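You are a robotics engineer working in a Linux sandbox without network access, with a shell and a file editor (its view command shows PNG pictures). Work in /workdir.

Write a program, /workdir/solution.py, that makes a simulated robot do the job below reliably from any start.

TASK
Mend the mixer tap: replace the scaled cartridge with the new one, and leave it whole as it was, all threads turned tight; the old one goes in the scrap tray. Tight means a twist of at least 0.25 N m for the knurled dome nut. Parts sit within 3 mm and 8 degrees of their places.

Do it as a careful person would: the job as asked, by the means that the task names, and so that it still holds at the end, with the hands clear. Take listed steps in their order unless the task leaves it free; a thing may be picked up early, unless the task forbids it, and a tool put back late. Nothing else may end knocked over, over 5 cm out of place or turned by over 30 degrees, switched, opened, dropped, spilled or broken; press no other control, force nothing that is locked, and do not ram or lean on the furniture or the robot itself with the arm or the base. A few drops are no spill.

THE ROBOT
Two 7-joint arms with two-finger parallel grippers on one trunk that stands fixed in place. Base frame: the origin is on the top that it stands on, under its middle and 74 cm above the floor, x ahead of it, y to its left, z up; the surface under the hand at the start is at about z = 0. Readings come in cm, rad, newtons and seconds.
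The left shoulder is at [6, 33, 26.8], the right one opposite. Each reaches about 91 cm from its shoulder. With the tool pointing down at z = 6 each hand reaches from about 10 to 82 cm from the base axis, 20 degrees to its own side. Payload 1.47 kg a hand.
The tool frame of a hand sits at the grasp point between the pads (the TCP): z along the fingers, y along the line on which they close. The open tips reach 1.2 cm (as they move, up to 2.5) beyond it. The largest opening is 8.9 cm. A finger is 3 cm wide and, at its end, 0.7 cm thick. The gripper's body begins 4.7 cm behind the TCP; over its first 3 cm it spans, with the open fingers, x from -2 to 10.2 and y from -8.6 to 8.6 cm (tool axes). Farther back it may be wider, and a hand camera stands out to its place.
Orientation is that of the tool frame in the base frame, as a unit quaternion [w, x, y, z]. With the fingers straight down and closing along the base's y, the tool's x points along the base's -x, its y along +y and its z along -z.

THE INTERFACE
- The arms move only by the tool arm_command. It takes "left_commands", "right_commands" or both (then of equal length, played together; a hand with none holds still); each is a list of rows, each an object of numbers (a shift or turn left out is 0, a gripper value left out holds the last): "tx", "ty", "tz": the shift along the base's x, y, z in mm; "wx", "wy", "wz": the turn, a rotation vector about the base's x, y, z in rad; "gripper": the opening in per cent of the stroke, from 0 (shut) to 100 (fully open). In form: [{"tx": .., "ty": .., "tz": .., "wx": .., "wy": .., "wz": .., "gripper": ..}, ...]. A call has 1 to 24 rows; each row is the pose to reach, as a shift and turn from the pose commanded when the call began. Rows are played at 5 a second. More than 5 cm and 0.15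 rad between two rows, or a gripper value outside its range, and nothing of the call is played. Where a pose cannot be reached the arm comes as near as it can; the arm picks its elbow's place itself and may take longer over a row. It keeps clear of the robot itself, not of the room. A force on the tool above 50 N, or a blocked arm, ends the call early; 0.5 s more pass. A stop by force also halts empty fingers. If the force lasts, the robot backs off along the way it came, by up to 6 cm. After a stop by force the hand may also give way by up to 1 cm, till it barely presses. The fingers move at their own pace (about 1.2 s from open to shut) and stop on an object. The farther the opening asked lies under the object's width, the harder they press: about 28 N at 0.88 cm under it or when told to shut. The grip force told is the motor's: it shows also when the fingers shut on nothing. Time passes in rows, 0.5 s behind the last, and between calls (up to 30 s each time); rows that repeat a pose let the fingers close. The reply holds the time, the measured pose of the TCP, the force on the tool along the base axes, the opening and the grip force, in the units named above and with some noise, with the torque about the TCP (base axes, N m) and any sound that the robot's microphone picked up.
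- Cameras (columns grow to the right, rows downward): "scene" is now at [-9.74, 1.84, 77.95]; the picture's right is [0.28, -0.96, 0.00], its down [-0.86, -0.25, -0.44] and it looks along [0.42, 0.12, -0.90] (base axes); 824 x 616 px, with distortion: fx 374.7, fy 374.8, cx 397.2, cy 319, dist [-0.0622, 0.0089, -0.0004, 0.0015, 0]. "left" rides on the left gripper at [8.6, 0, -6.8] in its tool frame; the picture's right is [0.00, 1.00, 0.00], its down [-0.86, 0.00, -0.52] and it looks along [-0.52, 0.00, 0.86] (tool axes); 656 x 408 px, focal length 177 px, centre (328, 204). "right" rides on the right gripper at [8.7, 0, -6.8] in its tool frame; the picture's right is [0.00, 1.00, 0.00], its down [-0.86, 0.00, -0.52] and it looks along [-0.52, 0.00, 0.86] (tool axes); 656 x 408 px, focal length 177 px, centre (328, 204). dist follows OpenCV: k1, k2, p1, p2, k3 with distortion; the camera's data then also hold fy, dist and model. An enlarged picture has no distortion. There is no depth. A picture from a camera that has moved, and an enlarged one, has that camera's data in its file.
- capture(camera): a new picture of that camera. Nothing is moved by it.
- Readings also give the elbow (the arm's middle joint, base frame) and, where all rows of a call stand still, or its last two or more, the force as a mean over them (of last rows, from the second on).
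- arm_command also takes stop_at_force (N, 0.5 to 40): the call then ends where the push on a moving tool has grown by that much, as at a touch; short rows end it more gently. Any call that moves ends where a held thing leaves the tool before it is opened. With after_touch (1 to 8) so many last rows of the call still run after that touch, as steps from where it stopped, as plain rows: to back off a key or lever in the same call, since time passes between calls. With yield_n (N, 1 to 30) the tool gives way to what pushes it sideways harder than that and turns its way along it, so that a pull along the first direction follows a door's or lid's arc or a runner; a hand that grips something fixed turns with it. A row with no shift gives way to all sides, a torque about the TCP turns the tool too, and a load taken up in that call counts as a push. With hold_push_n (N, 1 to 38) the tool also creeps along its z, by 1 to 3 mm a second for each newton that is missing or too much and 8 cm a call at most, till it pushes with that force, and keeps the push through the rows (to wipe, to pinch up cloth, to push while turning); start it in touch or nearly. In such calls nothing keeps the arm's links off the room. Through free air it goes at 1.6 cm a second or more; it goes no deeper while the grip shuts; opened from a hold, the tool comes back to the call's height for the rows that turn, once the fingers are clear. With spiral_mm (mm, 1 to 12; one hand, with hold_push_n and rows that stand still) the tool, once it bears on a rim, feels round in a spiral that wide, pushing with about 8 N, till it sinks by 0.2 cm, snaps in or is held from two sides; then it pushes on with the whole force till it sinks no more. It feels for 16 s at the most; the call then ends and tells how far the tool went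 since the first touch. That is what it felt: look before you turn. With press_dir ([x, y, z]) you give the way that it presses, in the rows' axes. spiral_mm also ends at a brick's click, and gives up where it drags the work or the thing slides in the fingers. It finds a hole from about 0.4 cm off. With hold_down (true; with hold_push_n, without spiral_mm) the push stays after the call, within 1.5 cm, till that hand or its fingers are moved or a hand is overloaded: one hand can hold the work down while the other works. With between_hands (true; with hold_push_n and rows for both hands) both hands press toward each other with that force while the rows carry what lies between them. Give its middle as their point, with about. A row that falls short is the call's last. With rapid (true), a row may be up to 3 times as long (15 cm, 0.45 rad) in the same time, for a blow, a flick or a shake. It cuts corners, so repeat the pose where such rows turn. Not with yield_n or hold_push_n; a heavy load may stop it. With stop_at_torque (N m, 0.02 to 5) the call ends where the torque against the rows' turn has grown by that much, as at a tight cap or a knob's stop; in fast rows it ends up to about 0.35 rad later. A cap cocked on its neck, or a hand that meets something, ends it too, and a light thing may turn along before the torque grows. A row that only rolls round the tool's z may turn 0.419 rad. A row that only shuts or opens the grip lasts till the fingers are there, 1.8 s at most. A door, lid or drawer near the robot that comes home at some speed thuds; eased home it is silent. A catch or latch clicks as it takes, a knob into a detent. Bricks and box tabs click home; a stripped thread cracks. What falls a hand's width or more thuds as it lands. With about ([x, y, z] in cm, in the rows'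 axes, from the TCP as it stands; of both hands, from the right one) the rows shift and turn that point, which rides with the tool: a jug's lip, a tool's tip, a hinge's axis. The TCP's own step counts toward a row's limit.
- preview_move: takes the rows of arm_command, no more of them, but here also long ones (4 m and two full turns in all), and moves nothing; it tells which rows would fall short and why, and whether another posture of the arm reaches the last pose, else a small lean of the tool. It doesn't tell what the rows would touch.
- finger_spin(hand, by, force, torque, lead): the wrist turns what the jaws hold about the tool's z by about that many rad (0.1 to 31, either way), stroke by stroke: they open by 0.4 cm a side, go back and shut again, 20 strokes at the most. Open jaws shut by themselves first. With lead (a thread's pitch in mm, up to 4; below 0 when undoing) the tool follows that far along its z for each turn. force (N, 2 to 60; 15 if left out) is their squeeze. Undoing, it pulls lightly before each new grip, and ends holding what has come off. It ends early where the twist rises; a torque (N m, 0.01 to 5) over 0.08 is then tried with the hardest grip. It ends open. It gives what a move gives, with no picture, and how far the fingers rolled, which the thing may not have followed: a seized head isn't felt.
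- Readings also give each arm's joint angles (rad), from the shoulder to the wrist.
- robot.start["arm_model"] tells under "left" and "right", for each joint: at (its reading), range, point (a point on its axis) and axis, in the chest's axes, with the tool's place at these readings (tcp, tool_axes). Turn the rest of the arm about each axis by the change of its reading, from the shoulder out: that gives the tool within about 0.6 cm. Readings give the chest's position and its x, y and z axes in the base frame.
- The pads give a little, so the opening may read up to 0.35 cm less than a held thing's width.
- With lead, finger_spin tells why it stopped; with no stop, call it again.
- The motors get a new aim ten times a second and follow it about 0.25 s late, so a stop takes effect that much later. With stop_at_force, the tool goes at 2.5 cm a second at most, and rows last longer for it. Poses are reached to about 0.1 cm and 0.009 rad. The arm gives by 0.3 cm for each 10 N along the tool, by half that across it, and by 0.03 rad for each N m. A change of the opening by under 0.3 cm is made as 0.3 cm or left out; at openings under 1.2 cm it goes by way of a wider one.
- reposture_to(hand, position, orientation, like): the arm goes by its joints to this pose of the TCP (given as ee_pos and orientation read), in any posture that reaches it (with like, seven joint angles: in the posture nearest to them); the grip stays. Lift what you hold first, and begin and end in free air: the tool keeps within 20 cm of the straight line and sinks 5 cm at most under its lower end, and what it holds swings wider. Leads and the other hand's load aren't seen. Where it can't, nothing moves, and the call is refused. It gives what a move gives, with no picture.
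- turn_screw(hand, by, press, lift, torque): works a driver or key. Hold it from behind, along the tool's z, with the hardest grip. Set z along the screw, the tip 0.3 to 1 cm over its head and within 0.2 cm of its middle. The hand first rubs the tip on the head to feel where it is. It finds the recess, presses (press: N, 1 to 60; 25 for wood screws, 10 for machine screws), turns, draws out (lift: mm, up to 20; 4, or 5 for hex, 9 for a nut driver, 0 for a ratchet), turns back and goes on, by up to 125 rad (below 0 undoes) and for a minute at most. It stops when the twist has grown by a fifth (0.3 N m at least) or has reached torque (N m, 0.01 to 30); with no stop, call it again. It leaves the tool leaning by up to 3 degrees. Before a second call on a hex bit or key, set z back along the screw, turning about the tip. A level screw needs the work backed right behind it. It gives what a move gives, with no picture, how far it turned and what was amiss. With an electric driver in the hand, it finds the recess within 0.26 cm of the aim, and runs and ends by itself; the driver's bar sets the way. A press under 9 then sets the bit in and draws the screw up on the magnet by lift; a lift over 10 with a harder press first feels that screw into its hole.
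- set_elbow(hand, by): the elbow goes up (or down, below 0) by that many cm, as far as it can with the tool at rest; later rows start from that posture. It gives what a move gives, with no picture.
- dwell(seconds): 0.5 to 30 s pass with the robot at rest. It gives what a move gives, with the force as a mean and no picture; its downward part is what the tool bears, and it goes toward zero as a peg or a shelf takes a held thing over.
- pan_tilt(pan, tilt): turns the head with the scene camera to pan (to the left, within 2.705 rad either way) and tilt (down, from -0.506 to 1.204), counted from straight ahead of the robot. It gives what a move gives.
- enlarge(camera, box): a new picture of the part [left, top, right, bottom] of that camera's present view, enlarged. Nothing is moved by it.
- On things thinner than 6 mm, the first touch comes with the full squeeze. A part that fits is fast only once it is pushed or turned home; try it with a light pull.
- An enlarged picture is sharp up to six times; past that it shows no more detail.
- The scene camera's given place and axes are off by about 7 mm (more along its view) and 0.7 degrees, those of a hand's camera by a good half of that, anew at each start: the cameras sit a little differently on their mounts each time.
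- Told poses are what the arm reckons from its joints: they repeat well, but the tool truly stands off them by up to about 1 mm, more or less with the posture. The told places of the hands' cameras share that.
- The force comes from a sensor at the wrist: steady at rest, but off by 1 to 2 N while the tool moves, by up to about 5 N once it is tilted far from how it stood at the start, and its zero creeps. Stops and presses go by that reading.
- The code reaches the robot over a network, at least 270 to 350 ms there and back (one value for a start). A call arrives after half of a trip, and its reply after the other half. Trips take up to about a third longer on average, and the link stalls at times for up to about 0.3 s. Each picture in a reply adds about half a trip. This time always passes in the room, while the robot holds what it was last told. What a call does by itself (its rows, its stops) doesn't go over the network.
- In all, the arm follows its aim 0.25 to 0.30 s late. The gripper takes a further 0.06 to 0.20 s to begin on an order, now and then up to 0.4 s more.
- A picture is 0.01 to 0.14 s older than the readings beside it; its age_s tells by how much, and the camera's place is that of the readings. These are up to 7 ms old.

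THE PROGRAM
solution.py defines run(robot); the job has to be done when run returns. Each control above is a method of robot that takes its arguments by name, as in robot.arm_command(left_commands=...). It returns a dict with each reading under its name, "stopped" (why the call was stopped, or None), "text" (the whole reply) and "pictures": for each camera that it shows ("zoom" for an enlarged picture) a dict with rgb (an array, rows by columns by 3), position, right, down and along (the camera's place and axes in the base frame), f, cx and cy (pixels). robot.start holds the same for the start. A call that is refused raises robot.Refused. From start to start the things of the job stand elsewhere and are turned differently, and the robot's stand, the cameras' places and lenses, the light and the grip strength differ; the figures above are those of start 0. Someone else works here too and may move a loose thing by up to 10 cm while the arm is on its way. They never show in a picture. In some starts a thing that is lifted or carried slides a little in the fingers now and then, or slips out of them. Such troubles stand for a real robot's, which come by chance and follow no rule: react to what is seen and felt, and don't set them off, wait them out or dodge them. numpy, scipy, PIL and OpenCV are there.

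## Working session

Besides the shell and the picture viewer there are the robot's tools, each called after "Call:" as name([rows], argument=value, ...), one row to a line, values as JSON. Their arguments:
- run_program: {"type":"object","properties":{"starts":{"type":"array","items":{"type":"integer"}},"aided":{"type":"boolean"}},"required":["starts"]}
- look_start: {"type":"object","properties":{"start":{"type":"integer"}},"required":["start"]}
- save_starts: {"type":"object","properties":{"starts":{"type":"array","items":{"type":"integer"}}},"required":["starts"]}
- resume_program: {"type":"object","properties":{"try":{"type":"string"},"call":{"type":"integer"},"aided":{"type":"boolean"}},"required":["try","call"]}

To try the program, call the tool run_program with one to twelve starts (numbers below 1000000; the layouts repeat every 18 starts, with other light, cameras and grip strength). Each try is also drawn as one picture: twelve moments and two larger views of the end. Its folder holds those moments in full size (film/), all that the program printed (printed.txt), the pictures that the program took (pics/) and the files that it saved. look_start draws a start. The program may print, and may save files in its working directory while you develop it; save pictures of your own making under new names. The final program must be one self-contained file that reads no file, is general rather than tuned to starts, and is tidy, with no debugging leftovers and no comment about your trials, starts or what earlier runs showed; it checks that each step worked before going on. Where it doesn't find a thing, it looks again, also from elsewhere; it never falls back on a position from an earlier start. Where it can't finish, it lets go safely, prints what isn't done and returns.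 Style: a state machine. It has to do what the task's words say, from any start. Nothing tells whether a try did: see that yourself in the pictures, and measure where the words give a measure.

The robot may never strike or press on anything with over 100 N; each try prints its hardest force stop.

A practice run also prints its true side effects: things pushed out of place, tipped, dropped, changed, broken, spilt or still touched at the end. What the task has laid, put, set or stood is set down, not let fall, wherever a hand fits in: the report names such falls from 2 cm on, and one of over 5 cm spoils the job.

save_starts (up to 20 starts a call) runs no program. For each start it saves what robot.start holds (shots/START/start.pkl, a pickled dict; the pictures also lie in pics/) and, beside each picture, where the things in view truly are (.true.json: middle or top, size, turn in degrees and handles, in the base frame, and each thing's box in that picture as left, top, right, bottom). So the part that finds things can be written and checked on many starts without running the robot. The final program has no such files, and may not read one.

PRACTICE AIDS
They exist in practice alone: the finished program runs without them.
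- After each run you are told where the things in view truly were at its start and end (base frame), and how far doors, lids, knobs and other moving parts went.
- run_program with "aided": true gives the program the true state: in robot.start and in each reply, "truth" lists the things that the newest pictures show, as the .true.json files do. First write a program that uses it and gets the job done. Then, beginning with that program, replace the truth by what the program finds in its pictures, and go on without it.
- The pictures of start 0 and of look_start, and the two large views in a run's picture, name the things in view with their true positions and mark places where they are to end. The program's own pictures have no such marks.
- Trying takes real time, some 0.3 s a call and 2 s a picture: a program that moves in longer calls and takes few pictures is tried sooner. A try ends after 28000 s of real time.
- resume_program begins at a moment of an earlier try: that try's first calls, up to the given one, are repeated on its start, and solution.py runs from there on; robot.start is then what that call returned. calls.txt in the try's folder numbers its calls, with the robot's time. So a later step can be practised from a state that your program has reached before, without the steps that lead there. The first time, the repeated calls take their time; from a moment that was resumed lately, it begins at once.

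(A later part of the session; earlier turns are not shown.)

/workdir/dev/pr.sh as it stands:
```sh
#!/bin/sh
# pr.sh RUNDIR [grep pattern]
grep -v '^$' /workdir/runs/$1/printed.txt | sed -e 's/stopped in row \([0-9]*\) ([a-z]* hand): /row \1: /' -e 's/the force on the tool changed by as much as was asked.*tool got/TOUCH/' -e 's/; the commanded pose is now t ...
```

```bash
cd /workdir; dev/pr.sh 040_start321 | grep -v stroke | sed -n '/== fit_nut/,/== tighten_nut/p'; echo; echo ======; dev/pr.sh 040_start322 | grep -v stroke | sed -n '/== fit_cartridge/,/== fit_nut/p'; echo ======; dev/pr.sh 040_start313 | grep -v stroke | sed -n '/== fit_lever/,/== latch/p'
```

```text
[196 t338] == fit_nut cpu 28
[200 t345]   examine nut right merit 0.01 at [23.61  8.99  2.62] yaw -0 tilt 90 | err [ 1.61 -1.33  0.01] -0deg truetilt 0 BAD
[205 t345]   examine nut right merit 0.61 at [21.99 11.61  0.04] yaw -0 tilt 0 | err [-0.01  0.02  0.04] 0deg truetilt 0
[206 t345]   examine nut right merit 0.64 at [22.   11.62  0.06] yaw -0 tilt 0 | err [0.   0.02 0.05] 0deg truetilt 0
[207 t345]   examine nut scene merit 0.53 at [22.64 11.44  0.24] yaw -0 tilt 2 | err [ 0.59 -0.15  0.15] -0deg truetilt 0 BAD
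[208 t345]   examine nut scene merit 0.43 at [22.62 11.47  0.01] yaw -0 tilt 0 | err [ 0.62 -0.13  0.  ] -0deg truetilt 0 BAD
[208 t345]   seek nut merit 0.64
[214 t362]   examine nut right merit 0.75 at [21.92 11.68  0.05] yaw -0 tilt 0 | err [-0.07  0.08  0.03] -0deg truetilt 0
[220 t375]   examine nut right merit 0.75 at [21.96 11.59  0.02] yaw -0 tilt 0 | err [-0.04 -0.01  0.02] 0deg truetilt 0
[223 t382]  right took nut lean 7 roll 1.2 w 5.28 square False
[224 t383]   park nut stance 0
Setback in setting the dome nut on: there is no way to bring the dome nut to its place.
[224 t383] == take_stock cpu 39
[226 t388]   park nut stance 0
[231 t393]   load nut seen True at [26.09  7.09  7.59] yaw -72 tilt 0 | err [0.1  0.1  0.07] -0deg truetilt 0
[234 t400]     right stopped: row 14: TOUCH p [25.79, 6.73, 2.99] F [0.1, -0.5, 0.7] w 5.28
[234 t400]   lowered nut to [26.  7.  0.] left 0.08
[237 t403]   examine nut right merit 0.94 at [25.93  7.    0.13] yaw -75 tilt 0 | err [0.03 0.01 0.11] -0deg truetilt 0
[237 t403] == fit_nut cpu 41
[242 t410]   examine nut right merit 0.78 at [25.92  6.98  0.1 ] yaw -75 tilt 0 | err [ 0.03 -0.02  0.09] 0deg truetilt 0
[245 t417]  right took nut lean 0 roll -0.8 w 5.28 square True
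[251 t425]   load nut seen True at [26.89 22.64 15.62] yaw -15 tilt 0 | err [0.09 0.05 0.02] 0deg truetilt 0
[254 t432]     right stopped: row 17: TOUCH p [26.88, 22.63, 12.87] F [0.6, -0.5, 0.4] w 5.25
[254 t432]   lowered nut to [26.83 22.64  9.6 ] left 0.63
[257 t435]   examine nut right merit 0.88 at [26.84 22.65 10.24] yaw -15 tilt 0 | err [-0.06  0.05  0.04] -0deg truetilt 0
[257 t435] == tighten_nut cpu 42

======
[155 t277] == fit_cartridge cpu 28
[161 t287]   examine new right merit 0.80 at [ 3.18 14.38  0.02] yaw 131 tilt 0 | err [0.08 0.07 0.02] -1deg truetilt 0
[164 t293]  right took new lean 0 roll -0.9 w 0.99 square True
[170 t302]   load new seen True at [26.85 15.4  12.19] yaw 135 tilt 2 | err [ 0.14 -0.    0.02] 0deg truetilt 0
[173 t307]     right stopped: row 8: TOUCH p [26.83, 15.51, 16.7] F [0.1, 0.2, 0.2] w 0.99
[173 t307]   lowered new to [26.92 15.58  7.7 ] left 2.06
[190 t333]   pressed to [26.81 15.48 14.78]
[193 t336]   examine new right merit 0.69 at [26.93 15.58  7.92] yaw 135 tilt 0 | err [0.13 0.08 0.22] -0deg truetilt 2
Setback in fitting the new cartridge: the new cartridge is not down in its seat.
[193 t336] == take_stock cpu 29
[194 t336] == fit_cartridge cpu 30
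[200 t343]   examine new right merit 0.69 at [26.93 15.58  7.86] yaw 135 tilt 0 | err [0.13 0.08 0.16] 0deg truetilt 2
[203 t350]  right took new lean 0 roll -0.4 w 0.99 square True
[211 t359]   load new seen True at [26.97 15.56 12.05] yaw 135 tilt 0 | err [ 0.06 -0.04  0.15] 0deg truetilt 4
[214 t364]     right stopped: row 6: TOUCH p [26.86, 15.55, 17.33] F [-0.4, -0.1, -0.8] w 0.99
[214 t364]   lowered new to [26.92 15.58  7.7 ] left 2.61
[230 t405]   pressed to [26.81 15.56 14.72]
[233 t408]   examine new right merit 0.81 at [27.01 15.69  7.85] yaw 136 tilt 2 | err [0.12 0.03 0.1 ] 1deg truetilt 2
[233 t408] == fit_nut cpu 31
======
[264 t501] == fit_lever cpu 26
[270 t510]   examine lever left merit 0.74 at [48.85 36.8   0.03] yaw -57 tilt 0 | err [0.   0.02 0.03] -1deg truetilt 0
[273 t516]  left took lever lean 0 roll 0.5 w 3.81 square True
[276 t520]     left stopped: row 4: the held thing left the tool p [48.85, 36.84, 16.19] F [0.2, 0.4, -0.3] w 0.63
Setback in setting the lever on: the lever slipped out of the fingers.
[277 t523] == take_stock cpu 27
[283 t531]   examine leaflet left merit 0.74 at [56.18 12.88  0.15] yaw -119 tilt 1 | err [ 0.02  0.22 -0.12] -1deg truetilt 0
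[286 t531]   examine lever left merit 0.63 at [50.83 27.41  2.68] yaw 87 tilt 175 | err [-0.12 -0.28  0.79] -0deg truetilt 176 BAD
[287 t531]   examine lever left merit 0.62 at [50.83 27.41  2.68] yaw 87 tilt 175 | err [-0.12 -0.28  0.79] -0deg truetilt 176 BAD
[288 t531]   examine lever left merit 0.03 at [26.24  0.5   0.39] yaw -82 tilt 0 | err [-24.59 -27.4    1.19] -169deg truetilt 176 BAD
[289 t531]   examine lever left merit 0.01 at [36.82 22.81  1.  ] yaw -45 tilt 0 | err [-13.08  -7.39   1.8 ] -132deg truetilt 176 BAD
[289 t531]   seek lever merit 0.63
[295 t550]   examine lever left merit 0.63 at [50.84 27.46  2.69] yaw 87 tilt 175 | err [-0.12 -0.24  0.8 ] -0deg truetilt 176 BAD
[295 t550] == fit_lever cpu 37
[301 t565]  left took lever lean 4 roll 2.6 w 3.85 square False
[302 t566]   park lever stance 174
[307 t576]   load lever seen True at [44.6  35.69  9.97] yaw -21 tilt 174 | err [0.01 0.09 0.96] -1deg truetilt 173 BAD
[310 t583]     left stopped: row 14: TOUCH p [44.86, 35.86, 3.47] F [-0.5, 0.1, 0.5] w 3.74
[310 t583]   lowered lever to [44.63 35.73  2.72] left 0.04
[313 t586]   examine lever left merit 0.56 at [44.72 35.61  2.68] yaw -21 tilt 175 | err [-0.13  0.02  0.8 ] -0deg truetilt 176 BAD
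[320 t600]  left took lever lean 42 roll 2.1 w 3.74 square False
[321 t601]   park lever stance 81
[328 t611]   load lever seen True at [45.37 37.55 14.94] yaw -22 tilt 81 | err [-0.55 -0.14  0.89] 0deg truetilt 81 BAD
[331 t619]     left stopped: row 14: TOUCH p [45.82, 38.35, 7.95] F [-0.5, -0.9, -2.2] w 3.74
[331 t619]   lowered lever to [45.45 37.66  7.51] left -0.02
[334 t622]   examine lever left merit 0.14 at [42.14 35.59  1.  ] yaw 44 tilt 25 | err [-1.65 -1.51  2.43] 21deg truetilt 22 BAD
[339 t622]   examine lever left merit 0.12 at [44.95 37.83  0.8 ] yaw 29 tilt 22 | err [0.23 0.09 2.69] 6deg truetilt 22 BAD
[340 t622]   examine lever scene merit 0.74 at [43.87 37.5   0.71] yaw 24 tilt 22 | err [-1.21 -0.39  2.59] 1deg truetilt 22 BAD
[340 t622]   seek lever merit 0.74
[347 t645]   examine lever left merit 0.70 at [44.9  37.82  0.73] yaw 24 tilt 22 | err [-0.2  -0.08  2.61] 1deg truetilt 22 BAD
[352 t654]   examine lever left merit 0.92 at [44.92 37.78  0.74] yaw 23 tilt 22 | err [-0.18 -0.12  2.63] 0deg truetilt 22 BAD
[355 t661]  left took lever lean 22 roll -1.0 w 3.81 square True
[361 t670]   load lever seen True at [33.9  22.72 15.61] yaw -43 tilt 4 | err [-0.03  0.07  0.07] -0deg truetilt 2
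[364 t675]     left stopped: row 10: TOUCH p [34.06, 22.69, 15.38] F [-0.5, 0.0, 0.7] w 3.81
[364 t675]   lowered lever to [33.89 22.61 12.4 ] left 0.16
[367 t678]   examine lever left merit 0.67 at [33.87 22.63 12.53] yaw -44 tilt 0 | err [-0.    0.08  0.33] -0deg truetilt 3 BAD
[367 t678] == latch_lever cpu 55
```

```bash
cd /workdir; cat src/e_plan.py
```

```text
# ---------------------------------------------------------------- grips

HOVER, CRUISE = 4.5, 24.0
SPARE_OPENING = 1.8
MOST_LEAN = 1.15
LYING = 1.5


class Grip(NamedTuple):
    """A way to hold a part: the tool's pose in its frame. A square grip is the one for fitting it to the tap."""

    tool: np.ndarray
    width: float
    cost: float = 0.0
    square: bool = False


def grips_at(centre, width, costs, fits=False, frame=np.eye(4)):
    """Grips from all sides on a place of a part; costs are by the turn of the closing line, in degrees."""
    grips = []
    for (yaw, cost), pitch in itertools.product(costs.items(), np.arange(-180, 180, 7.5)):
        towards = shift(*centre) @ frame @ turn(z=np.radians(yaw)) @ DOWN @ turn(y=np.radians(pitch))
        for aside, depth, extra in ((0, 1.0, 0), (0, 0.55, 0.7), (-0.8, 0.55, 1.5), (0.8, 0.55, 1.5)):
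            grips.append(Grip(towards @ shift(x=aside, z=depth - tip_reach(width)), width, cost + extra,
                              fits and pitch == 0 and extra == 0))
    return grips


def cartridge_grips():
    return (grips_at((0, 0, 5.5), 1.0, {90: 0, -90: 0, 0: 0.6, 180: 0.6}, fits=True)
            + grips_at((0, 0, 5.5), 1.25, {yaw: 4.0 for yaw in range(0, 360, 30) if yaw % 90})
            + grips_at((0, 0, 1.5), 3.5, dict.fromkeys(range(0, 360, 30), 3.0)))


GRIPS = {"lever": grips_at((0, 0, 1.35), 3.8, {side + yaw: 0.05 * abs(yaw) for side in (-90, 90)
                                              for yaw in range(-30, 31, 15)}, fits=True)
         + grips_at((0, -4.2, 2.55), 2.1, {90: 4.0, -90: 4.0})
         + grips_at((0, -4.2, 2.55), 0.72, {90: 4.0, -90: 4.0}, frame=turn(x=-0.12) @ turn(y=np.pi / 2)),
         "nut": grips_at((0, 0, 1.35), 5.25, dict.fromkeys(range(0, 360, 15), 0.0), fits=True),
         "old": cartridge_grips()}
GRIPS["new"] = GRIPS["old"]


def lean_of(tool):
    return np.arccos(np.clip(-tool[..., 2, 2], -1.0, 1.0))


def raised(tool):
    return shift(z=max(0.0, CRUISE - tool[2, 3])) @ tool


def clears_ground(tools, width, level=0.0):
    """Whether the hand stays off the ground at some poses, both open and shut on a width."""
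    balls = np.r_[finger_balls(width), finger_balls(width + SPARE_OPENING), PALM_BALLS + [0, 0, 0, 0.5]]
    return (tools[..., 2, :3] @ balls[:, :3].T + tools[..., 2, 3:] - balls[:, 3]).min(-1) > level + 0.2


def fits_round(name, grip):
    """Whether the hand can come to a grip and shut with nothing but its pads touching the part."""
    coming = [moved_balls(shift(z=-back), hand_balls(grip.width + SPARE_OPENING)) for back in (0, 1.2, 2.4, 3.6)]
    balls = moved_balls(grip.tool, np.vstack(coming + [finger_balls(grip.width + 0.4)]))
    return SHAPES[name].gap(balls[:, :3], balls[:, 3]) > 0


def stance(name, grip):
    """The most upright pose on the ground from which a part in a grip rights itself or lies still; or None."""
    tilts, axis = np.radians(np.arange(0, 181, 3)), unit(np.cross(grip.tool[:3, 2], [0, 0, -1.0]))
    poses = np.tile(np.eye(4), (len(tilts), 1, 1))
    poses[:, :3, :3] = Rotation.from_rotvec(np.outer(tilts, axis)).as_matrix()
    poses[:, 2, 3] = -(poses[:, 2, :3] @ SHAPES[name].corners.T).min(1)
    heights, tools = poses[:, 2] @ [*MASS_CENTRE[name], 1], poses @ grip.tool
    rights_itself = np.logical_and.accumulate((np.gradient(heights, tilts) > 0.3) | (tilts < 0.45)) & (tilts < LYING)
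    lies_still = heights <= ndimage.minimum_filter1d(heights, 3)
    good = (rights_itself | lies_still) & (lean_of(tools) < MOST_LEAN) & clears_ground(tools, grip.width)
    return SHAPES[name].grounded(poses[good.argmax()]) if good.any() else None


def righting_cost(name, grip):
    """How far a part is from standing when it is let go from a grip; None if it cannot be set down so."""
    pose = stance(name, grip)
    if pose is None:
        return None
    return 6 * tilt_of(pose) + carry(pose, MASS_CENTRE[name])[2] + 15 * (tilt_of(pose) > LYING)


def level_stance(name, pose):
    """The pose on the ground, upright or lying, that is nearest to a pose."""
    axis = unit(np.cross(pose[:3, 2], [0, 0, 1.0]))
    return SHAPES[name].grounded(turn(*axis * wrapped(tilt_of(pose), np.pi / 2)) @ pose)


# ---------------------------------------------------------------- the room

class Misfit(NamedTuple):
    aside: float
    up: float
    tilt: float
    yaw: float

    def within(self, up):
        return self.aside < 0.28 and self.up < up and self.tilt < 0.07 + 0.1 * up and abs(self.yaw) < 0.11


class Room:
    """What is known of the table and of the things on it, and where a hand may go."""

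    def __init__(self, arms):
        self.arms, self.mat, self.poses, self.last_seen = arms, Mat(), {}, {}

    def set_tap(self, pose):
        """Notes the pose of the tap while it is still whole."""
        self.poses["tap"] = pose
        self.poses.update({name: self.seat(name) for name in ("old", "nut", "lever")})

    def other(self, arm):
        return next(each for each in self.arms if each is not arm)

    def seat(self, name):
        return self.poses["tap"] @ shift(z=SEAT_HEIGHT[name])

    def over_tap(self, pose, aside=2):
        return "tap" in self.poses and pose[2, 3] > 7 and np.hypot(*(pose - self.poses["tap"])[:2, 3]) < aside

    def on_tap(self, name):
        return self.over_tap(self.poses[name])

    def misfit(self, name):
        """How far a part on the tap is from its seat: aside, up, tilted and turned."""
        pose = inverse(self.seat(name)) @ self.poses[name]
        return Misfit(np.hypot(*pose[:2, 3]), pose[2, 3], tilt_of(pose), wrapped(yaw_of(pose), PERIOD[name]))

    def in_tray(self, name):
        middle = carry(inverse(self.poses["tray"]) @ self.poses[name], SHAPES[name].middle)
        return bool((np.abs(middle) < [5.5, 4.5, 4.5]).all())

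    def neighbours(self, name):
        """The other loose things on the table that a thing may have knocked against."""
        centre = np.array([[*carry(self.poses[name], SHAPES[name].middle), 0]])
        return [other for other in LOOSE if other != name and other in self.poses and not self.on_tap(other)
                and SHAPES[other].gap(carry(inverse(self.poses[other]), centre[:, :3]), centre[:, 3], 9) < 8]

    def ground(self, places, name):
        """Some places where a thing may lie: for a part they are raised on the tap's plate and in the tray."""
        places = np.array(places, float) * [1, 1, 0]
        for base, half, level in (("tap", (7, 6), PLATE_TOP), ("tray", (6, 5), TRAY_FLOOR)):
            if name in PARTS and base in self.poses:
                places[(np.abs(carry(inverse(self.poses[base]), places)[:, :2]) < half).all(1), 2] = level
        return places

    def open_mat(self, step):
        """Points on the mat, a step apart, but not at the feet of the arms."""
        places = self.mat.places(step)
        return places[np.all([arm.polar(places.T)[0] > 8 for arm in self.arms], axis=0)]

    def hider(self, *skip, without=None):
        """A test of which points the robot (without one arm) and the things (but some) hide from a view."""
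        poses = {**self.poses, **{arm.held: arm.load_pose for arm in self.arms if arm.held}}
        things = [(SHAPES[name], inverse(pose), -1.5 if name == "leaflet" else 0.0)
                  for name, pose in poses.items() if name not in skip]
        robot = np.vstack([arm.foot if arm is without else arm.balls() for arm in self.arms])

        def hidden(view, points):
            balls = robot[np.linalg.norm(robot[:, :3] - view.eye, axis=1) > robot[:, 3] + 1.5]
            rays, centres = points - view.eye, balls[:, :3] - view.eye
            lengths = np.linalg.norm(rays, axis=1, keepdims=True)
            ahead = rays @ centres.T / lengths
            misses = (centres ** 2).sum(1) - ahead ** 2 + (ahead - np.clip(ahead, 0, lengths)) ** 2
            covers = [(misses < balls[:, 3] ** 2).any(1)] + [solid.entry(view.eye, points) < 1 for solid in CAMERA_MAST]
            covers += [shape.hides(carry(into, view.eye), carry(into, points), depth) for shape, into, depth in things]
            return np.any(covers, axis=0)

        return hidden

    def gap(self, balls, skip=()):
        """The least distance of some balls from the things, and from the wall behind the table."""
        points, radii = balls[:, :3], balls[:, 3]
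        gaps = [SHAPES[name].gap(carry(inverse(pose), points), radii)
                for name, pose in self.poses.items() if name not in skip]
        return min(gaps + [(self.mat.room_ahead(points) - radii).min()])

    def link_gap(self, arm, joints):
        return self.gap(arm.link_balls(joints))

    def robot_gap(self, arm, balls, guarded=None):
        """The least distance of some balls at the end of one arm from the mast, and of larger ones from the arms."""
        arms = np.vstack([each.foot if each is arm else each.balls() for each in self.arms])
        gaps = [(solid.distance(balls[:, :3]) - balls[:, 3]).min() for solid in CAMERA_MAST]
        return min(*gaps, ball_gap(balls if guarded is None else guarded, arms))

    def strain(self, arm, tool, opening, skip=()):
        """How awkward a pose of the hand is, from 0 up; None where it is out of reach or touches something."""
        fingers, palm = moved_balls(tool, finger_balls(opening)), moved_balls(tool, PALM_BALLS)
        gap = min(self.gap(fingers, skip), self.gap(palm) - 0.5)
        own = self.robot_gap(arm, np.r_[fingers, palm], moved_balls(tool, guard_balls(opening)))
        if gap < 0.2 or own < -0.8:
            return None
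        joints = arm.posture(tool)
        if joints is None or (links := self.link_gap(arm, joints)) < 0.5:
            return None
        elbow, twist, wrist, roll = np.abs(joints[3:])
        squeeze = lean_of(tool) * (3 - self.robot_gap(arm, arm.link_balls(joints)[-5:]))
        excess = [2.5 - gap, 5 - own, 4 - links, squeeze, elbow - 2.9, 1.35 - elbow, 0.3 - wrist, (0.7 - wrist) * twist,
                  roll, roll - 2.0]
        return np.maximum(excess, 0) @ [1, 0.5, 0.5, 1, 8, 4, 4, 10, 0.15, 3]

    def stage(self, arm, poses):
        """The first of some poses, as far as an arm may follow them before its elbow has to be put back on top."""
        for count, joints in enumerate(arm.course(poses)):
            if abs(joints[2]) > max(0.08, self.link_gap(arm, joints) / 8):
                return poses[:max(1, count)]
        return poses

    def links_pass(self, arm, poses):
        """Whether an arm can keep its elbow on top on a way, and its links off the things and the wall."""
        least = min(0.5, self.link_gap(arm, arm.joints) - 0.5)
        postures = itertools.dropwhile(lambda joints: joints is None, map(arm.posture, poses[::2]))
        return all(joints is not None and self.link_gap(arm, joints) > least for joints in postures)

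    def path(self, arm, goal, opening, turning):
        """The poses up and across to over a goal, as low as is clear, and those down to it; or None."""
        start, level = arm.aim, arm.crossing(goal, turning)
        length, balls = apart(level[0], level[-1])[0], arm.end_balls(opening)
        ends, sweep = swept([start, goal], balls), swept(level, balls)
        at_ends = min(0.5, self.gap(ends) - 0.05)
        wanted = min(2.0, max(at_ends, 0.3 * length), self.gap(ends + [0, 0, 50, 0]) - 0.05)
        lowest = (8.0 if length > 4 else 3.0) - (sweep[:, 2] - sweep[:, 3]).min()
        slope = np.linspace(start[2, 3], goal[2, 3], len(level))
        for guard in (np.r_[guard_balls(opening), arm.load_balls()], balls):
            own_at_ends = min(0.0, self.robot_gap(arm, ends, swept([start, goal], guard)) - 0.05)
            for height in np.arange(max(min(slope.max(), CRUISE), lowest), 47.0, 1.5):
                across = [shift(z=max(height, z)) @ pose for z, pose in zip(slope, level)]
                sweep = swept(across, balls)
                if self.gap(sweep) > wanted and self.robot_gap(arm, sweep, swept(across, guard)) > own_at_ends:
                    up, down = straight(start, across[0]), straight(across[-1], goal)
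                    clear = self.gap(swept(up + down, balls)) >= at_ends and self.links_pass(arm, across + down)
                    return (up + across[1:], down) if clear else None
        return None

    def exits(self, arm):
        """The poses near a hand to which it can go, and from which it can rise; the nearest and roomiest first."""
        start, balls, guard = arm.aim, arm.end_balls(arm.opening), guard_balls(arm.opening)
        least, options = min(0.0, self.gap(moved_balls(start, balls)) - 0.05), []
        steps = np.vstack([np.zeros(3)] + [circle(radius, z, 8) for radius in (2, 4, 8) for z in (0, 6)])
        for step, roll in itertools.product(steps, (0, -0.5, 0.5)):
            tool = shift(*step) @ start @ turn(z=roll)
            rising = straight(tool, raised(tool), 2.0)
            if self.gap(swept(straight(start, tool, 1.0) + rising, balls)) > least:
                own = self.robot_gap(arm, swept(rising, balls), swept(rising, guard))
                way = np.linalg.norm(step) + 6 * abs(roll)
                options.append((way and way + 2 * max(0, 4 - own) + 8 * (arm.posture(rising[-1]) is None), tool))
        return cheapest(options)

    def retreats(self, arm, places):
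        """High poses of a hand with their postures, first those that keep the arm far from over some places."""
        def crowding(joints):
            balls = arm.balls_at(STROKE, *joints)[len(arm.foot):]
            balls = balls[balls[:, 3] > 3]
            gaps = np.linalg.norm(balls[:, None, :2] - np.array(places)[:, :2], axis=2) - balls[:, 3:]
            return np.exp(-gaps / 6).max(1).sum() + 0.05 * abs(joints[2]) + 10 * (self.gap(balls) < 3)

        options = []
        for reach, bearing in itertools.product((26, 36), np.radians(np.arange(-120, 121, 15))):
            tool = standing(*arm.shoulder[:2], 38, bearing) @ shift(x=reach) @ DOWN
            strain = self.strain(arm, tool, STROKE)
            if strain is not None:
                postures = (arm.posture(tool, swivel) for swivel in (0, -0.6, 0.6, -1.2, 1.2))
                joints = min((each for each in postures if each is not None), key=crowding)
                outside, far = self.mat.margin(place_of(tool)) == 0, apart(tool, arm.aim)[0]
                options.append((strain + 10 * crowding(joints) + 2 * outside + 0.02 * far, (tool, joints)))
        return cheapest(options)

    def leeway(self, arm, name, place):
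        """How much room there is round a place on the mat for a part, and over it for a hand."""
        column = np.array([(*place[:2], z, radius) for z, radius in ((2, 3.0), (9, 4.5), (16, 6.0), (34, 8.0))])
        return min(self.gap(column[:3], [name]), self.robot_gap(arm, column) - 2, self.mat.margin(place) - 5)

    def free_spots(self, arm, name, taker):
        """Bare places where an arm can stand a part for the taker to take it up again, roomy and near the tap first."""
        tap, options, spots = place_of(self.poses["tap"]), [], []
        for place in self.mat.places(2.0, tap, 50):
            reach = taker.polar(place)[0]
            if place[0] > 10 and 24 < reach < 60 and (gap := self.leeway(arm, name, place)) > 0:
                cost = 0.1 * np.linalg.norm(place - tap) + 0.6 * max(0, 6 - gap) + 0.2 * max(0, 30 - reach)
                options.append((cost, place))
        for place in cheapest(options):
            if all(np.linalg.norm(place - spot) > 3.5 for spot in spots):
                spots.append(place)
        return spots

    def tray_spots(self):
        return carry(self.poses["tray"], sorted(grid((0, -1.7, 1.7, -3.4, 3.4), (0, -2.4, 2.4), [TRAY_FLOOR]).tolist(),
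                                                key=lambda spot: np.hypot(*spot[:2])))

    def placings(self, arm, name, grip, pose, spots, room):
        """The ways to set a part down on some spots in a stance, with some room round it, as (strain, pose)."""
        hand_yaw = yaw_of(pose @ grip.tool)
        for spot in spots:
            bearing = arm.polar(spot)[1]
            options = []
            for roll in np.radians([0, 30, -30, 60, -60, 90, -90, 120, -120, 145, -145]):
                placed = standing(*spot, bearing + roll - hand_yaw) @ pose
                outline = moved_balls(placed, SHAPES[name].balls)
                outline[:, 2] = np.maximum(outline[:, 2], 1.5)
                if min(self.gap(outline, [name]), self.robot_gap(arm, outline)) > room:
                    tool = placed @ grip.tool
                    strain = self.strain(arm, tool, grip.width + SPARE_OPENING, [name])
                    leaving = (shift(z=6) @ tool @ shift(z=-back) for back in (0, HOVER))
                    if strain is not None and all(arm.posture(each) is not None for each in leaving):
                        options.append((strain, placed))
            yield from sorted(options, key=lambda option: option[0])[:3]

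    def seatings(self, arm, name, grip):
        """The ways to fit a part to the tap with a grip, as (strain, pose)."""
        seats = [self.seat(name) @ turn(z=angle) for angle in ALIKE_TURNS[name]]
        for seat in sorted(seats, key=lambda seat: abs(arm.roll(seat @ grip.tool))):
            strain = self.strain(arm, seat @ grip.tool, grip.width + SPARE_OPENING, PARTS)
            if strain is not None:
                yield strain, seat

    def grips(self, arm, name, pose, rate):
        """The grips by which an arm can take a part at a pose, the best first; rate(grip) adds a cost, or None."""
        grips, askew = GRIPS[name], 0.3 + np.sin(tilt_of(pose)) * self.over_tap(pose, 6)
        tools, widths = pose @ np.array([grip.tool for grip in grips]), np.array([grip.width for grip in grips])
        usable = (lean_of(tools) < MOST_LEAN) & (np.abs(tools[:, 2, 1]) < askew)
        for width in np.unique(widths):
            usable[widths == width] &= clears_ground(tools[widths == width], width)

        def access(grip):
            tool = pose @ grip.tool
            if not fits_round(name, grip) or arm.posture(tool @ shift(z=-HOVER)) is None:
                return None
            return self.strain(arm, tool, grip.width + SPARE_OPENING, [name])

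        return cheapest_by_stages(((grips[i].cost + 3 * lean_of(tools[i]) + 2 * abs(tools[i, 2, 1]), grips[i])
                                   for i in np.flatnonzero(usable)), rate, access)

    def slides(self, arm, name):
        """The shifts by which a part can slide to where there is more room, the best first."""
        pose, options = self.poses[name], []
        centre, outline = carry(pose, MASS_CENTRE[name]), moved_balls(shift(z=0.3) @ pose, SHAPES[name].balls)
        for way in np.vstack([circle(length, count=12) for length in (2.5, 5, 7.5, 10)]):
            sweep = swept([shift(*share * way) for share in (0.25, 0.5, 0.75, 1)], outline)
            gain = self.leeway(arm, name, centre + way) - self.leeway(arm, name, centre)
            if gain > 0.5 and min(self.gap(sweep, [name]), self.robot_gap(arm, sweep)) > -0.3:
                options.append((0.1 * np.linalg.norm(way) - gain, way))
        return cheapest(options)

    def shoves(self, arm, name, way):
        """The poses from which the shut fingers can push a part along a way, the most upright first."""
        pose, fingers = self.poses[name], finger_balls(0)
        centre, backs = carry(pose, MASS_CENTRE[name]), np.outer(np.arange(0, 12, 0.5), -unit(way))
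        leans = np.vstack([np.zeros(3)] + [circle(lean, count=8) for lean in (0.4, 0.75, 1.05)])
        heights = sorted({max(level + 0.5, centre[2] - 1.3) for level in (0, PLATE_TOP)})

        def is_free(tool):
            return SHAPES[name].gap(carry(inverse(pose) @ tool, fingers[:, :3]), fingers[:, 3]) > 0.4

        for lean, roll, height in itertools.product(leans, np.radians([90, -90, 0, 180]), heights):
            tool = turn(*lean) @ turn(z=np.arctan2(way[1], way[0]) + roll) @ DOWN @ shift(z=-tip_reach(0))
            tool = shift(*centre[:2], height - (moved_balls(tool, fingers) @ [0, 0, 1, -1]).min()) @ tool
            start = next(filter(is_free, (shift(*back) @ tool for back in backs)), tool)
            if start is not tool and not is_free(tool) and clears_ground(start, 0):
                passed = [shift(*share * way) @ start for share in (1, 0.6, 0.3, 0)]
                if all(self.strain(arm, each, 0, [name]) is not None for each in passed):
                    if self.strain(arm, start @ shift(z=-HOVER), 0) is not None:
                        yield start
```

```bash
cd /workdir; cat src/b_arm.py
```

```text
# ---------------------------------------------------------------- arms

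STROKE = 8.9
ROLL_LIMIT = 2.75
ROWS_PER_CALL = 20


def tip_reach(opening):
    """How far the finger tips stand beyond the TCP: they swing forward as they shut."""
    return np.sqrt(5.47 ** 2 - (3.5 - (STROKE - opening) / 2) ** 2) - 3.0


def finger_balls(opening):
    """The two fingers with their links as balls (x, y, z, radius) in the tool frame."""
    one = [(x * half, out, -back, radius)
           for half, out, back, radius in ((1.3, 0.2, 0.2, 0.22), (0.7, 0.35, 0.4, 0.4), (1.1, 0.4, 1.1, 0.45),
                                           (1.1, 0.4, 1.8, 0.45), (1.0, 0.6, 2.6, 0.65), (0.8, 0.9, 3.5, 0.9),
                                           (0.7, 1.2, 4.7, 1.1), (0.5, 2.6, 6.1, 1.5))
           for x in (-1, 0, 1)]
    one = np.array(one) + [0, opening / 2, tip_reach(opening), 0]
    return np.r_[one, one * [1, -1, 1, 1]]


CAMERA_BALL = np.array([8.7, 0, -6.9, 2.3])
PALM_BALLS = np.array([
    (0, -3.2, -7, 2.5), (0, 0, -7, 2.5), (0, 3.2, -7, 2.5), (0, -2.4, -11, 3.9), (0, 2.4, -11, 3.9),
    (0, -5.8, -14.5, 1.9), (0, 5.8, -14.5, 1.9), (0, 0, -15, 4.5), (0, 0, -20, 4.6), (0, 0, -25, 5.6),
    CAMERA_BALL, (6.7, 0, -9, 1.4), (4.8, 0, -11, 1.4), (-4.4, 0, -10.5, 3.0)])


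def moved_balls(pose, balls):
    return np.c_[carry(pose, balls[:, :3]), balls[:, 3]]


def swept(poses, balls):
    return np.vstack([moved_balls(pose, balls) for pose in poses])


def ball_gap(some, others):
    return (np.linalg.norm(some[:, None, :3] - others[:, :3], axis=2) - some[:, 3:] - others[:, 3]).min()


def hand_balls(opening):
    return np.r_[finger_balls(opening), PALM_BALLS]


def guard_balls(opening):
    """The hand on its way out along -z, with the further margins that the robot keeps between it and an arm."""
    balls = np.r_[finger_balls(opening) + [0, 0, 0, 3.0], PALM_BALLS, [CAMERA_BALL + [0, 0, 0, 2.3]]]
    return np.vstack([balls - [0, 0, back, 0] for back in (0, 3, 6, 9)])


class Link:
    """Passes calls to the robot; keeps the newest readings, the sounds heard and the pictures that still hold."""

    def __init__(self, robot):
        self.robot, self.now = robot, robot.start
        self.pictures = dict(robot.start["pictures"])
        self.sounds = []

    def call(self, name, **arguments):
        try:
            reply = getattr(self.robot, name)(**arguments)
        except self.robot.Refused as refusal:
            raise Setback(f"{name} was refused: {refusal}") from refusal
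        if name not in ("capture", "enlarge", "preview_move"):
            self.now, self.pictures = reply, {}
        self.sounds += [line for line in reply["text"].splitlines() if line.startswith("heard")]
        return reply

    def heard(self, sound):
        return any(sound in line for line in self.sounds)


class Arm:
    """One arm: its readings, its kinematics and its moves."""

    def __init__(self, link, side):
        self.link, self.side = link, side
        model = link.now["arm_model"][side]
        chest = np.array(link.now["chest position"])
        self.rest = np.array(model["at"])
        self.limits = np.array(model["range"])
        self.axes = unit(np.array(model["axis"]))
        self.pivots = np.array(model["point"]) + chest
        self.rest_tool = self.pose
        self.shoulder = self.pivots[0]
        self.foot = np.c_[np.linspace(self.shoulder * [1, 1, 0], self.shoulder, 7), [6.6, 5.5, 5.3, 5.3, 5.5, 5.8, 5.8]]
        self.sense = np.sign(self.axes[0, 2])
        self.aim = self.pose
        self.held, self.hold = None, None

    def reading(self, name):
        return np.array(self.link.now[f"{self.side}_{name}"], float)

    @property
    def pose(self):
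        pose = shift(*self.reading("ee_pos"))
        pose[:3, :3] = Rotation.from_quat(np.roll(self.reading("orientation"), -1)).as_matrix()
        return pose

    @property
    def opening(self):
        return float(self.reading("grip_width"))

    @property
    def joints(self):
        return self.reading("joint angles")

    @property
    def force(self):
        return self.reading("ft_force")

    @property
    def load_pose(self):
        """Where the held part is."""
        return self.pose @ inverse(self.hold.tool)

    def polar(self, point):
        """Distance and bearing of a point from the arm's foot."""
        x, y = point[0] - self.shoulder[0], point[1] - self.shoulder[1]
        return np.hypot(x, y), np.arctan2(y, x)

    def roll(self, tool):
        """The wrist's roll from its middle, where the camera faces away from the arm's foot."""
        return wrapped(yaw_of(tool) - self.polar(tool[:3, 3] - 25 * tool[:3, 2])[1])

    def crossing(self, goal, turning):
        """Poses at height 0 round the arm's foot to under a goal; the hand turns between two shares of the way."""
        ends = []
        for tool, near in ((self.aim, -self.sense * self.joints[6]), (goal, 0.0)):
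            reach, bearing = self.polar(tool[:3, 3])
            roll = near + wrapped(yaw_of(tool) - bearing - near)
            ends.append((np.array([reach, bearing, roll]), inverse(standing(*tool[:3, 3], yaw_of(tool))) @ tool))
        (first, first_lean), (last, last_lean) = ends
        (outward, swing, roll), haste = last - first, 1 / np.ptp(turning)
        length = max(np.hypot(outward, swing * max(first[0], last[0])), abs(goal - self.aim)[2, 3])
        angle = max(abs(swing), abs(swing + haste * roll) + haste * apart(first_lean, last_lean)[1])
        poses = []
        for share in np.linspace(0, 1, 2 + int(max(length / 3.0, angle / 0.13))):
            turned = np.interp(share, turning, (0, 1))
            reach, bearing, roll = first + [share, share, turned] * (last - first)
            poses.append(standing(*self.shoulder[:2], 0, bearing) @ standing(reach, 0, 0, roll)
                         @ blend(first_lean, last_lean, turned))
        return poses

    def forward(self, joints):
        """The tool's pose and each joint's axis and pivot at these joint angles."""
        chain, axes, pivots = np.eye(4), [], []
        for axis, pivot, angle in zip(self.axes, self.pivots, joints - self.rest):
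            axes.append(chain[:3, :3] @ axis)
            pivots.append(carry(chain, pivot))
            chain = chain @ shift(*pivot) @ turn(*axis * angle) @ shift(*-pivot)
        return chain @ self.rest_tool, np.array(axes), np.array(pivots)

    def nearer(self, joints, tool, free=slice(7)):
        """The joint angles after the least motion of some joints toward a pose, and how far that was off before."""
        pose, axes, pivots = self.forward(joints)
        miss, step = np.r_[tool[:3, 3] - pose[:3, 3], 20 * rotvec_of(tool @ inverse(pose))], np.zeros(7)
        rates = np.c_[np.cross(axes, pose[:3, 3] - pivots), 20 * axes][free]
        step[free] = rates @ np.linalg.solve(rates.T @ rates + 0.3 * np.eye(6), miss)
        return joints + step / max(1.0, np.abs(step).max() / 0.4), np.linalg.norm(miss)

    def course(self, poses):
        """The joint angles by which the robot will follow some poses: it lets the elbow drift aside."""
        joints = self.joints
        for pose in poses:
            for _ in range(2):
                joints, _ = self.nearer(joints, pose)
            yield joints

    def posture(self, tool, swivel=0.0):
        """The joint angles that reach a pose with the elbow on top, or swivelled aside; or None."""
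        upper, fore, bend, kink = 29.77, 35.12, 0.177, 0.223
        wrist = tool[:3, 3] - 24.7 * tool[:3, 2]
        reach, bearing = self.polar(wrist)
        out, up = reach - 7.6, wrist[2] - self.shoulder[2]
        span = np.clip(np.hypot(out, up), 12.0, 64.0)
        lift = np.arctan2(out, up) - bend - np.arccos((upper ** 2 + span ** 2 - fore ** 2) / (2 * upper * span))
        elbow = np.pi + bend + kink - np.arccos((upper ** 2 + fore ** 2 - span ** 2) / (2 * upper * fore))
        joints = np.array([self.sense * bearing - swivel, lift, swivel, elbow, 0, np.pi - lift - elbow,
                           -self.sense * self.roll(tool)])
        for _ in range(20):
            joints, miss = self.nearer(joints, tool, free=[0, 1, 3, 4, 5, 6])
            if miss < 0.1:
                inside = (joints > self.limits[:, 0] + 0.05) & (joints < self.limits[:, 1] - 0.05)
                unflipped = joints[3] > 0.7 and abs(joints[4]) < 1.7 and joints[5] > 0.05
                return joints if inside.all() and unflipped and abs(joints[6]) < ROLL_LIMIT else None
        return None

    def link_balls(self, joints):
        """The upper arm and the forearm as balls; their housings stand out sideways at the joints."""
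        _, axes, pivots = self.forward(joints)
        upper = [pivots[1] + share * (pivots[2] - pivots[1]) + self.sense * inward * axes[1]
                 for share, inward in ((0, 0), (0, 7.5), (0.3, 7), (0.45, 2), (0.7, 0), (0.9, 0))]
        sleeve = pivots[4] - axes[4] * np.sign(axes[4] @ (pivots[4] - pivots[3])) * 20
        fore = [pivots[3] + share * (sleeve - pivots[3]) + self.sense * inward * axes[3]
                for share, inward in ((0, 1), (0, -6.5), (0.5, -6.5), (1, -6))]
        centres = np.array([*upper, *fore, *np.linspace(sleeve, pivots[4], 4), pivots[5] + 5.5 * self.sense * axes[5]])
        return np.c_[centres, np.full(len(centres), 5.8)]

    @lru_cache(maxsize=8)
    def balls_at(self, opening, *joints):
        hand = moved_balls(self.forward(np.array(joints))[0], hand_balls(opening))
        return np.r_[self.foot, self.link_balls(np.array(joints)), hand]

    def balls(self):
        """The whole arm with its hand as it stands."""
        return self.balls_at(self.opening, *self.joints)

    def load_balls(self):
        return moved_balls(inverse(self.hold.tool), SHAPES[self.held].balls) if self.held else np.zeros((0, 4))

    def end_balls(self, opening):
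        """The hand and its load in the tool frame."""
        return np.r_[hand_balls(opening), self.load_balls()]

    def rows(self, poses, opening=None):
        rows, turned = [], np.zeros(3)
        for pose in poses:
            short = rotvec_of(pose @ inverse(self.aim))
            turned = min((short + laps * 2 * np.pi * unit(short) for laps in (0, -1, 1)),
                         key=lambda way: np.linalg.norm(way - turned))
            step = np.r_[10 * (pose[:3, 3] - self.aim[:3, 3]), turned]
            rows.append(dict(zip(("tx", "ty", "tz", "wx", "wy", "wz"), step.tolist())))
            if opening is not None:
                rows[-1]["gripper"] = float(np.clip(100 * opening / STROKE, 0, 100))
        return {f"{self.side}_commands": rows}

    def can_follow(self, poses, opening=None, then=()):
        """Asks the robot whether it can go along these poses, and on to a few more, without meeting itself."""
        chosen = np.unique(np.linspace(0, len(poses) - 1, 24 - len(then)).round().astype(int))
        reply = self.link.call("preview_move", **self.rows([*(poses[i] for i in chosen), *then], opening))
        return "fall short" not in reply["text"]

    def play(self, poses, opening=None, **options):
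        """Plays poses as rows; tells why the arm stopped early, or None."""
        for first in range(0, len(poses), ROWS_PER_CALL):
            batch = poses[first:first + ROWS_PER_CALL]
            reply = self.link.call("arm_command", **self.rows(batch, opening), **options)
            stopped = reply["stopped"] or ("out of reach" if "out of reach" in reply["text"] else None)
            if stopped or "hold_push_n" in options:
                self.aim = self.pose
                return stopped
            self.aim = batch[-1]
        return None

    def line(self, goal, step=3.0, **options):
        """Moves the tool straight to a pose; tells why it stopped early, or None."""
        return self.play(straight(self.aim, goal, step), **options)

    def grip(self, opening):
        self.play([self.aim], opening)

    def force_at_rest(self):
        self.play([self.aim] * 3)
        return self.force

    def settle(self, slack, joints=None):
        """Takes a posture, or else the usual one, in steps so small that the tool strays by less than the slack."""
        now, joints = self.joints, self.posture(self.aim) if joints is None else joints
        if joints is None or (np.abs(joints - now).max() < 0.08 and np.allclose(self.pose, self.aim, atol=0.08)):
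            return
        count = int(np.sqrt(apart(self.forward((now + joints) / 2)[0], self.aim)[0] / slack)) + 1
        quaternion = np.roll(Rotation.from_matrix(self.aim[:3, :3]).as_quat(), 1)
        with suppress(Setback):
            for like in np.linspace(now, joints, count + 1)[1:] if count < 5 else []:
                self.link.call("reposture_to", hand=self.side, position=self.aim[:3, 3].tolist(),
                               orientation=quaternion.tolist(), like=like.tolist())
        if apart(self.pose, self.aim)[0] > 0.3:
            self.aim = self.pose
```

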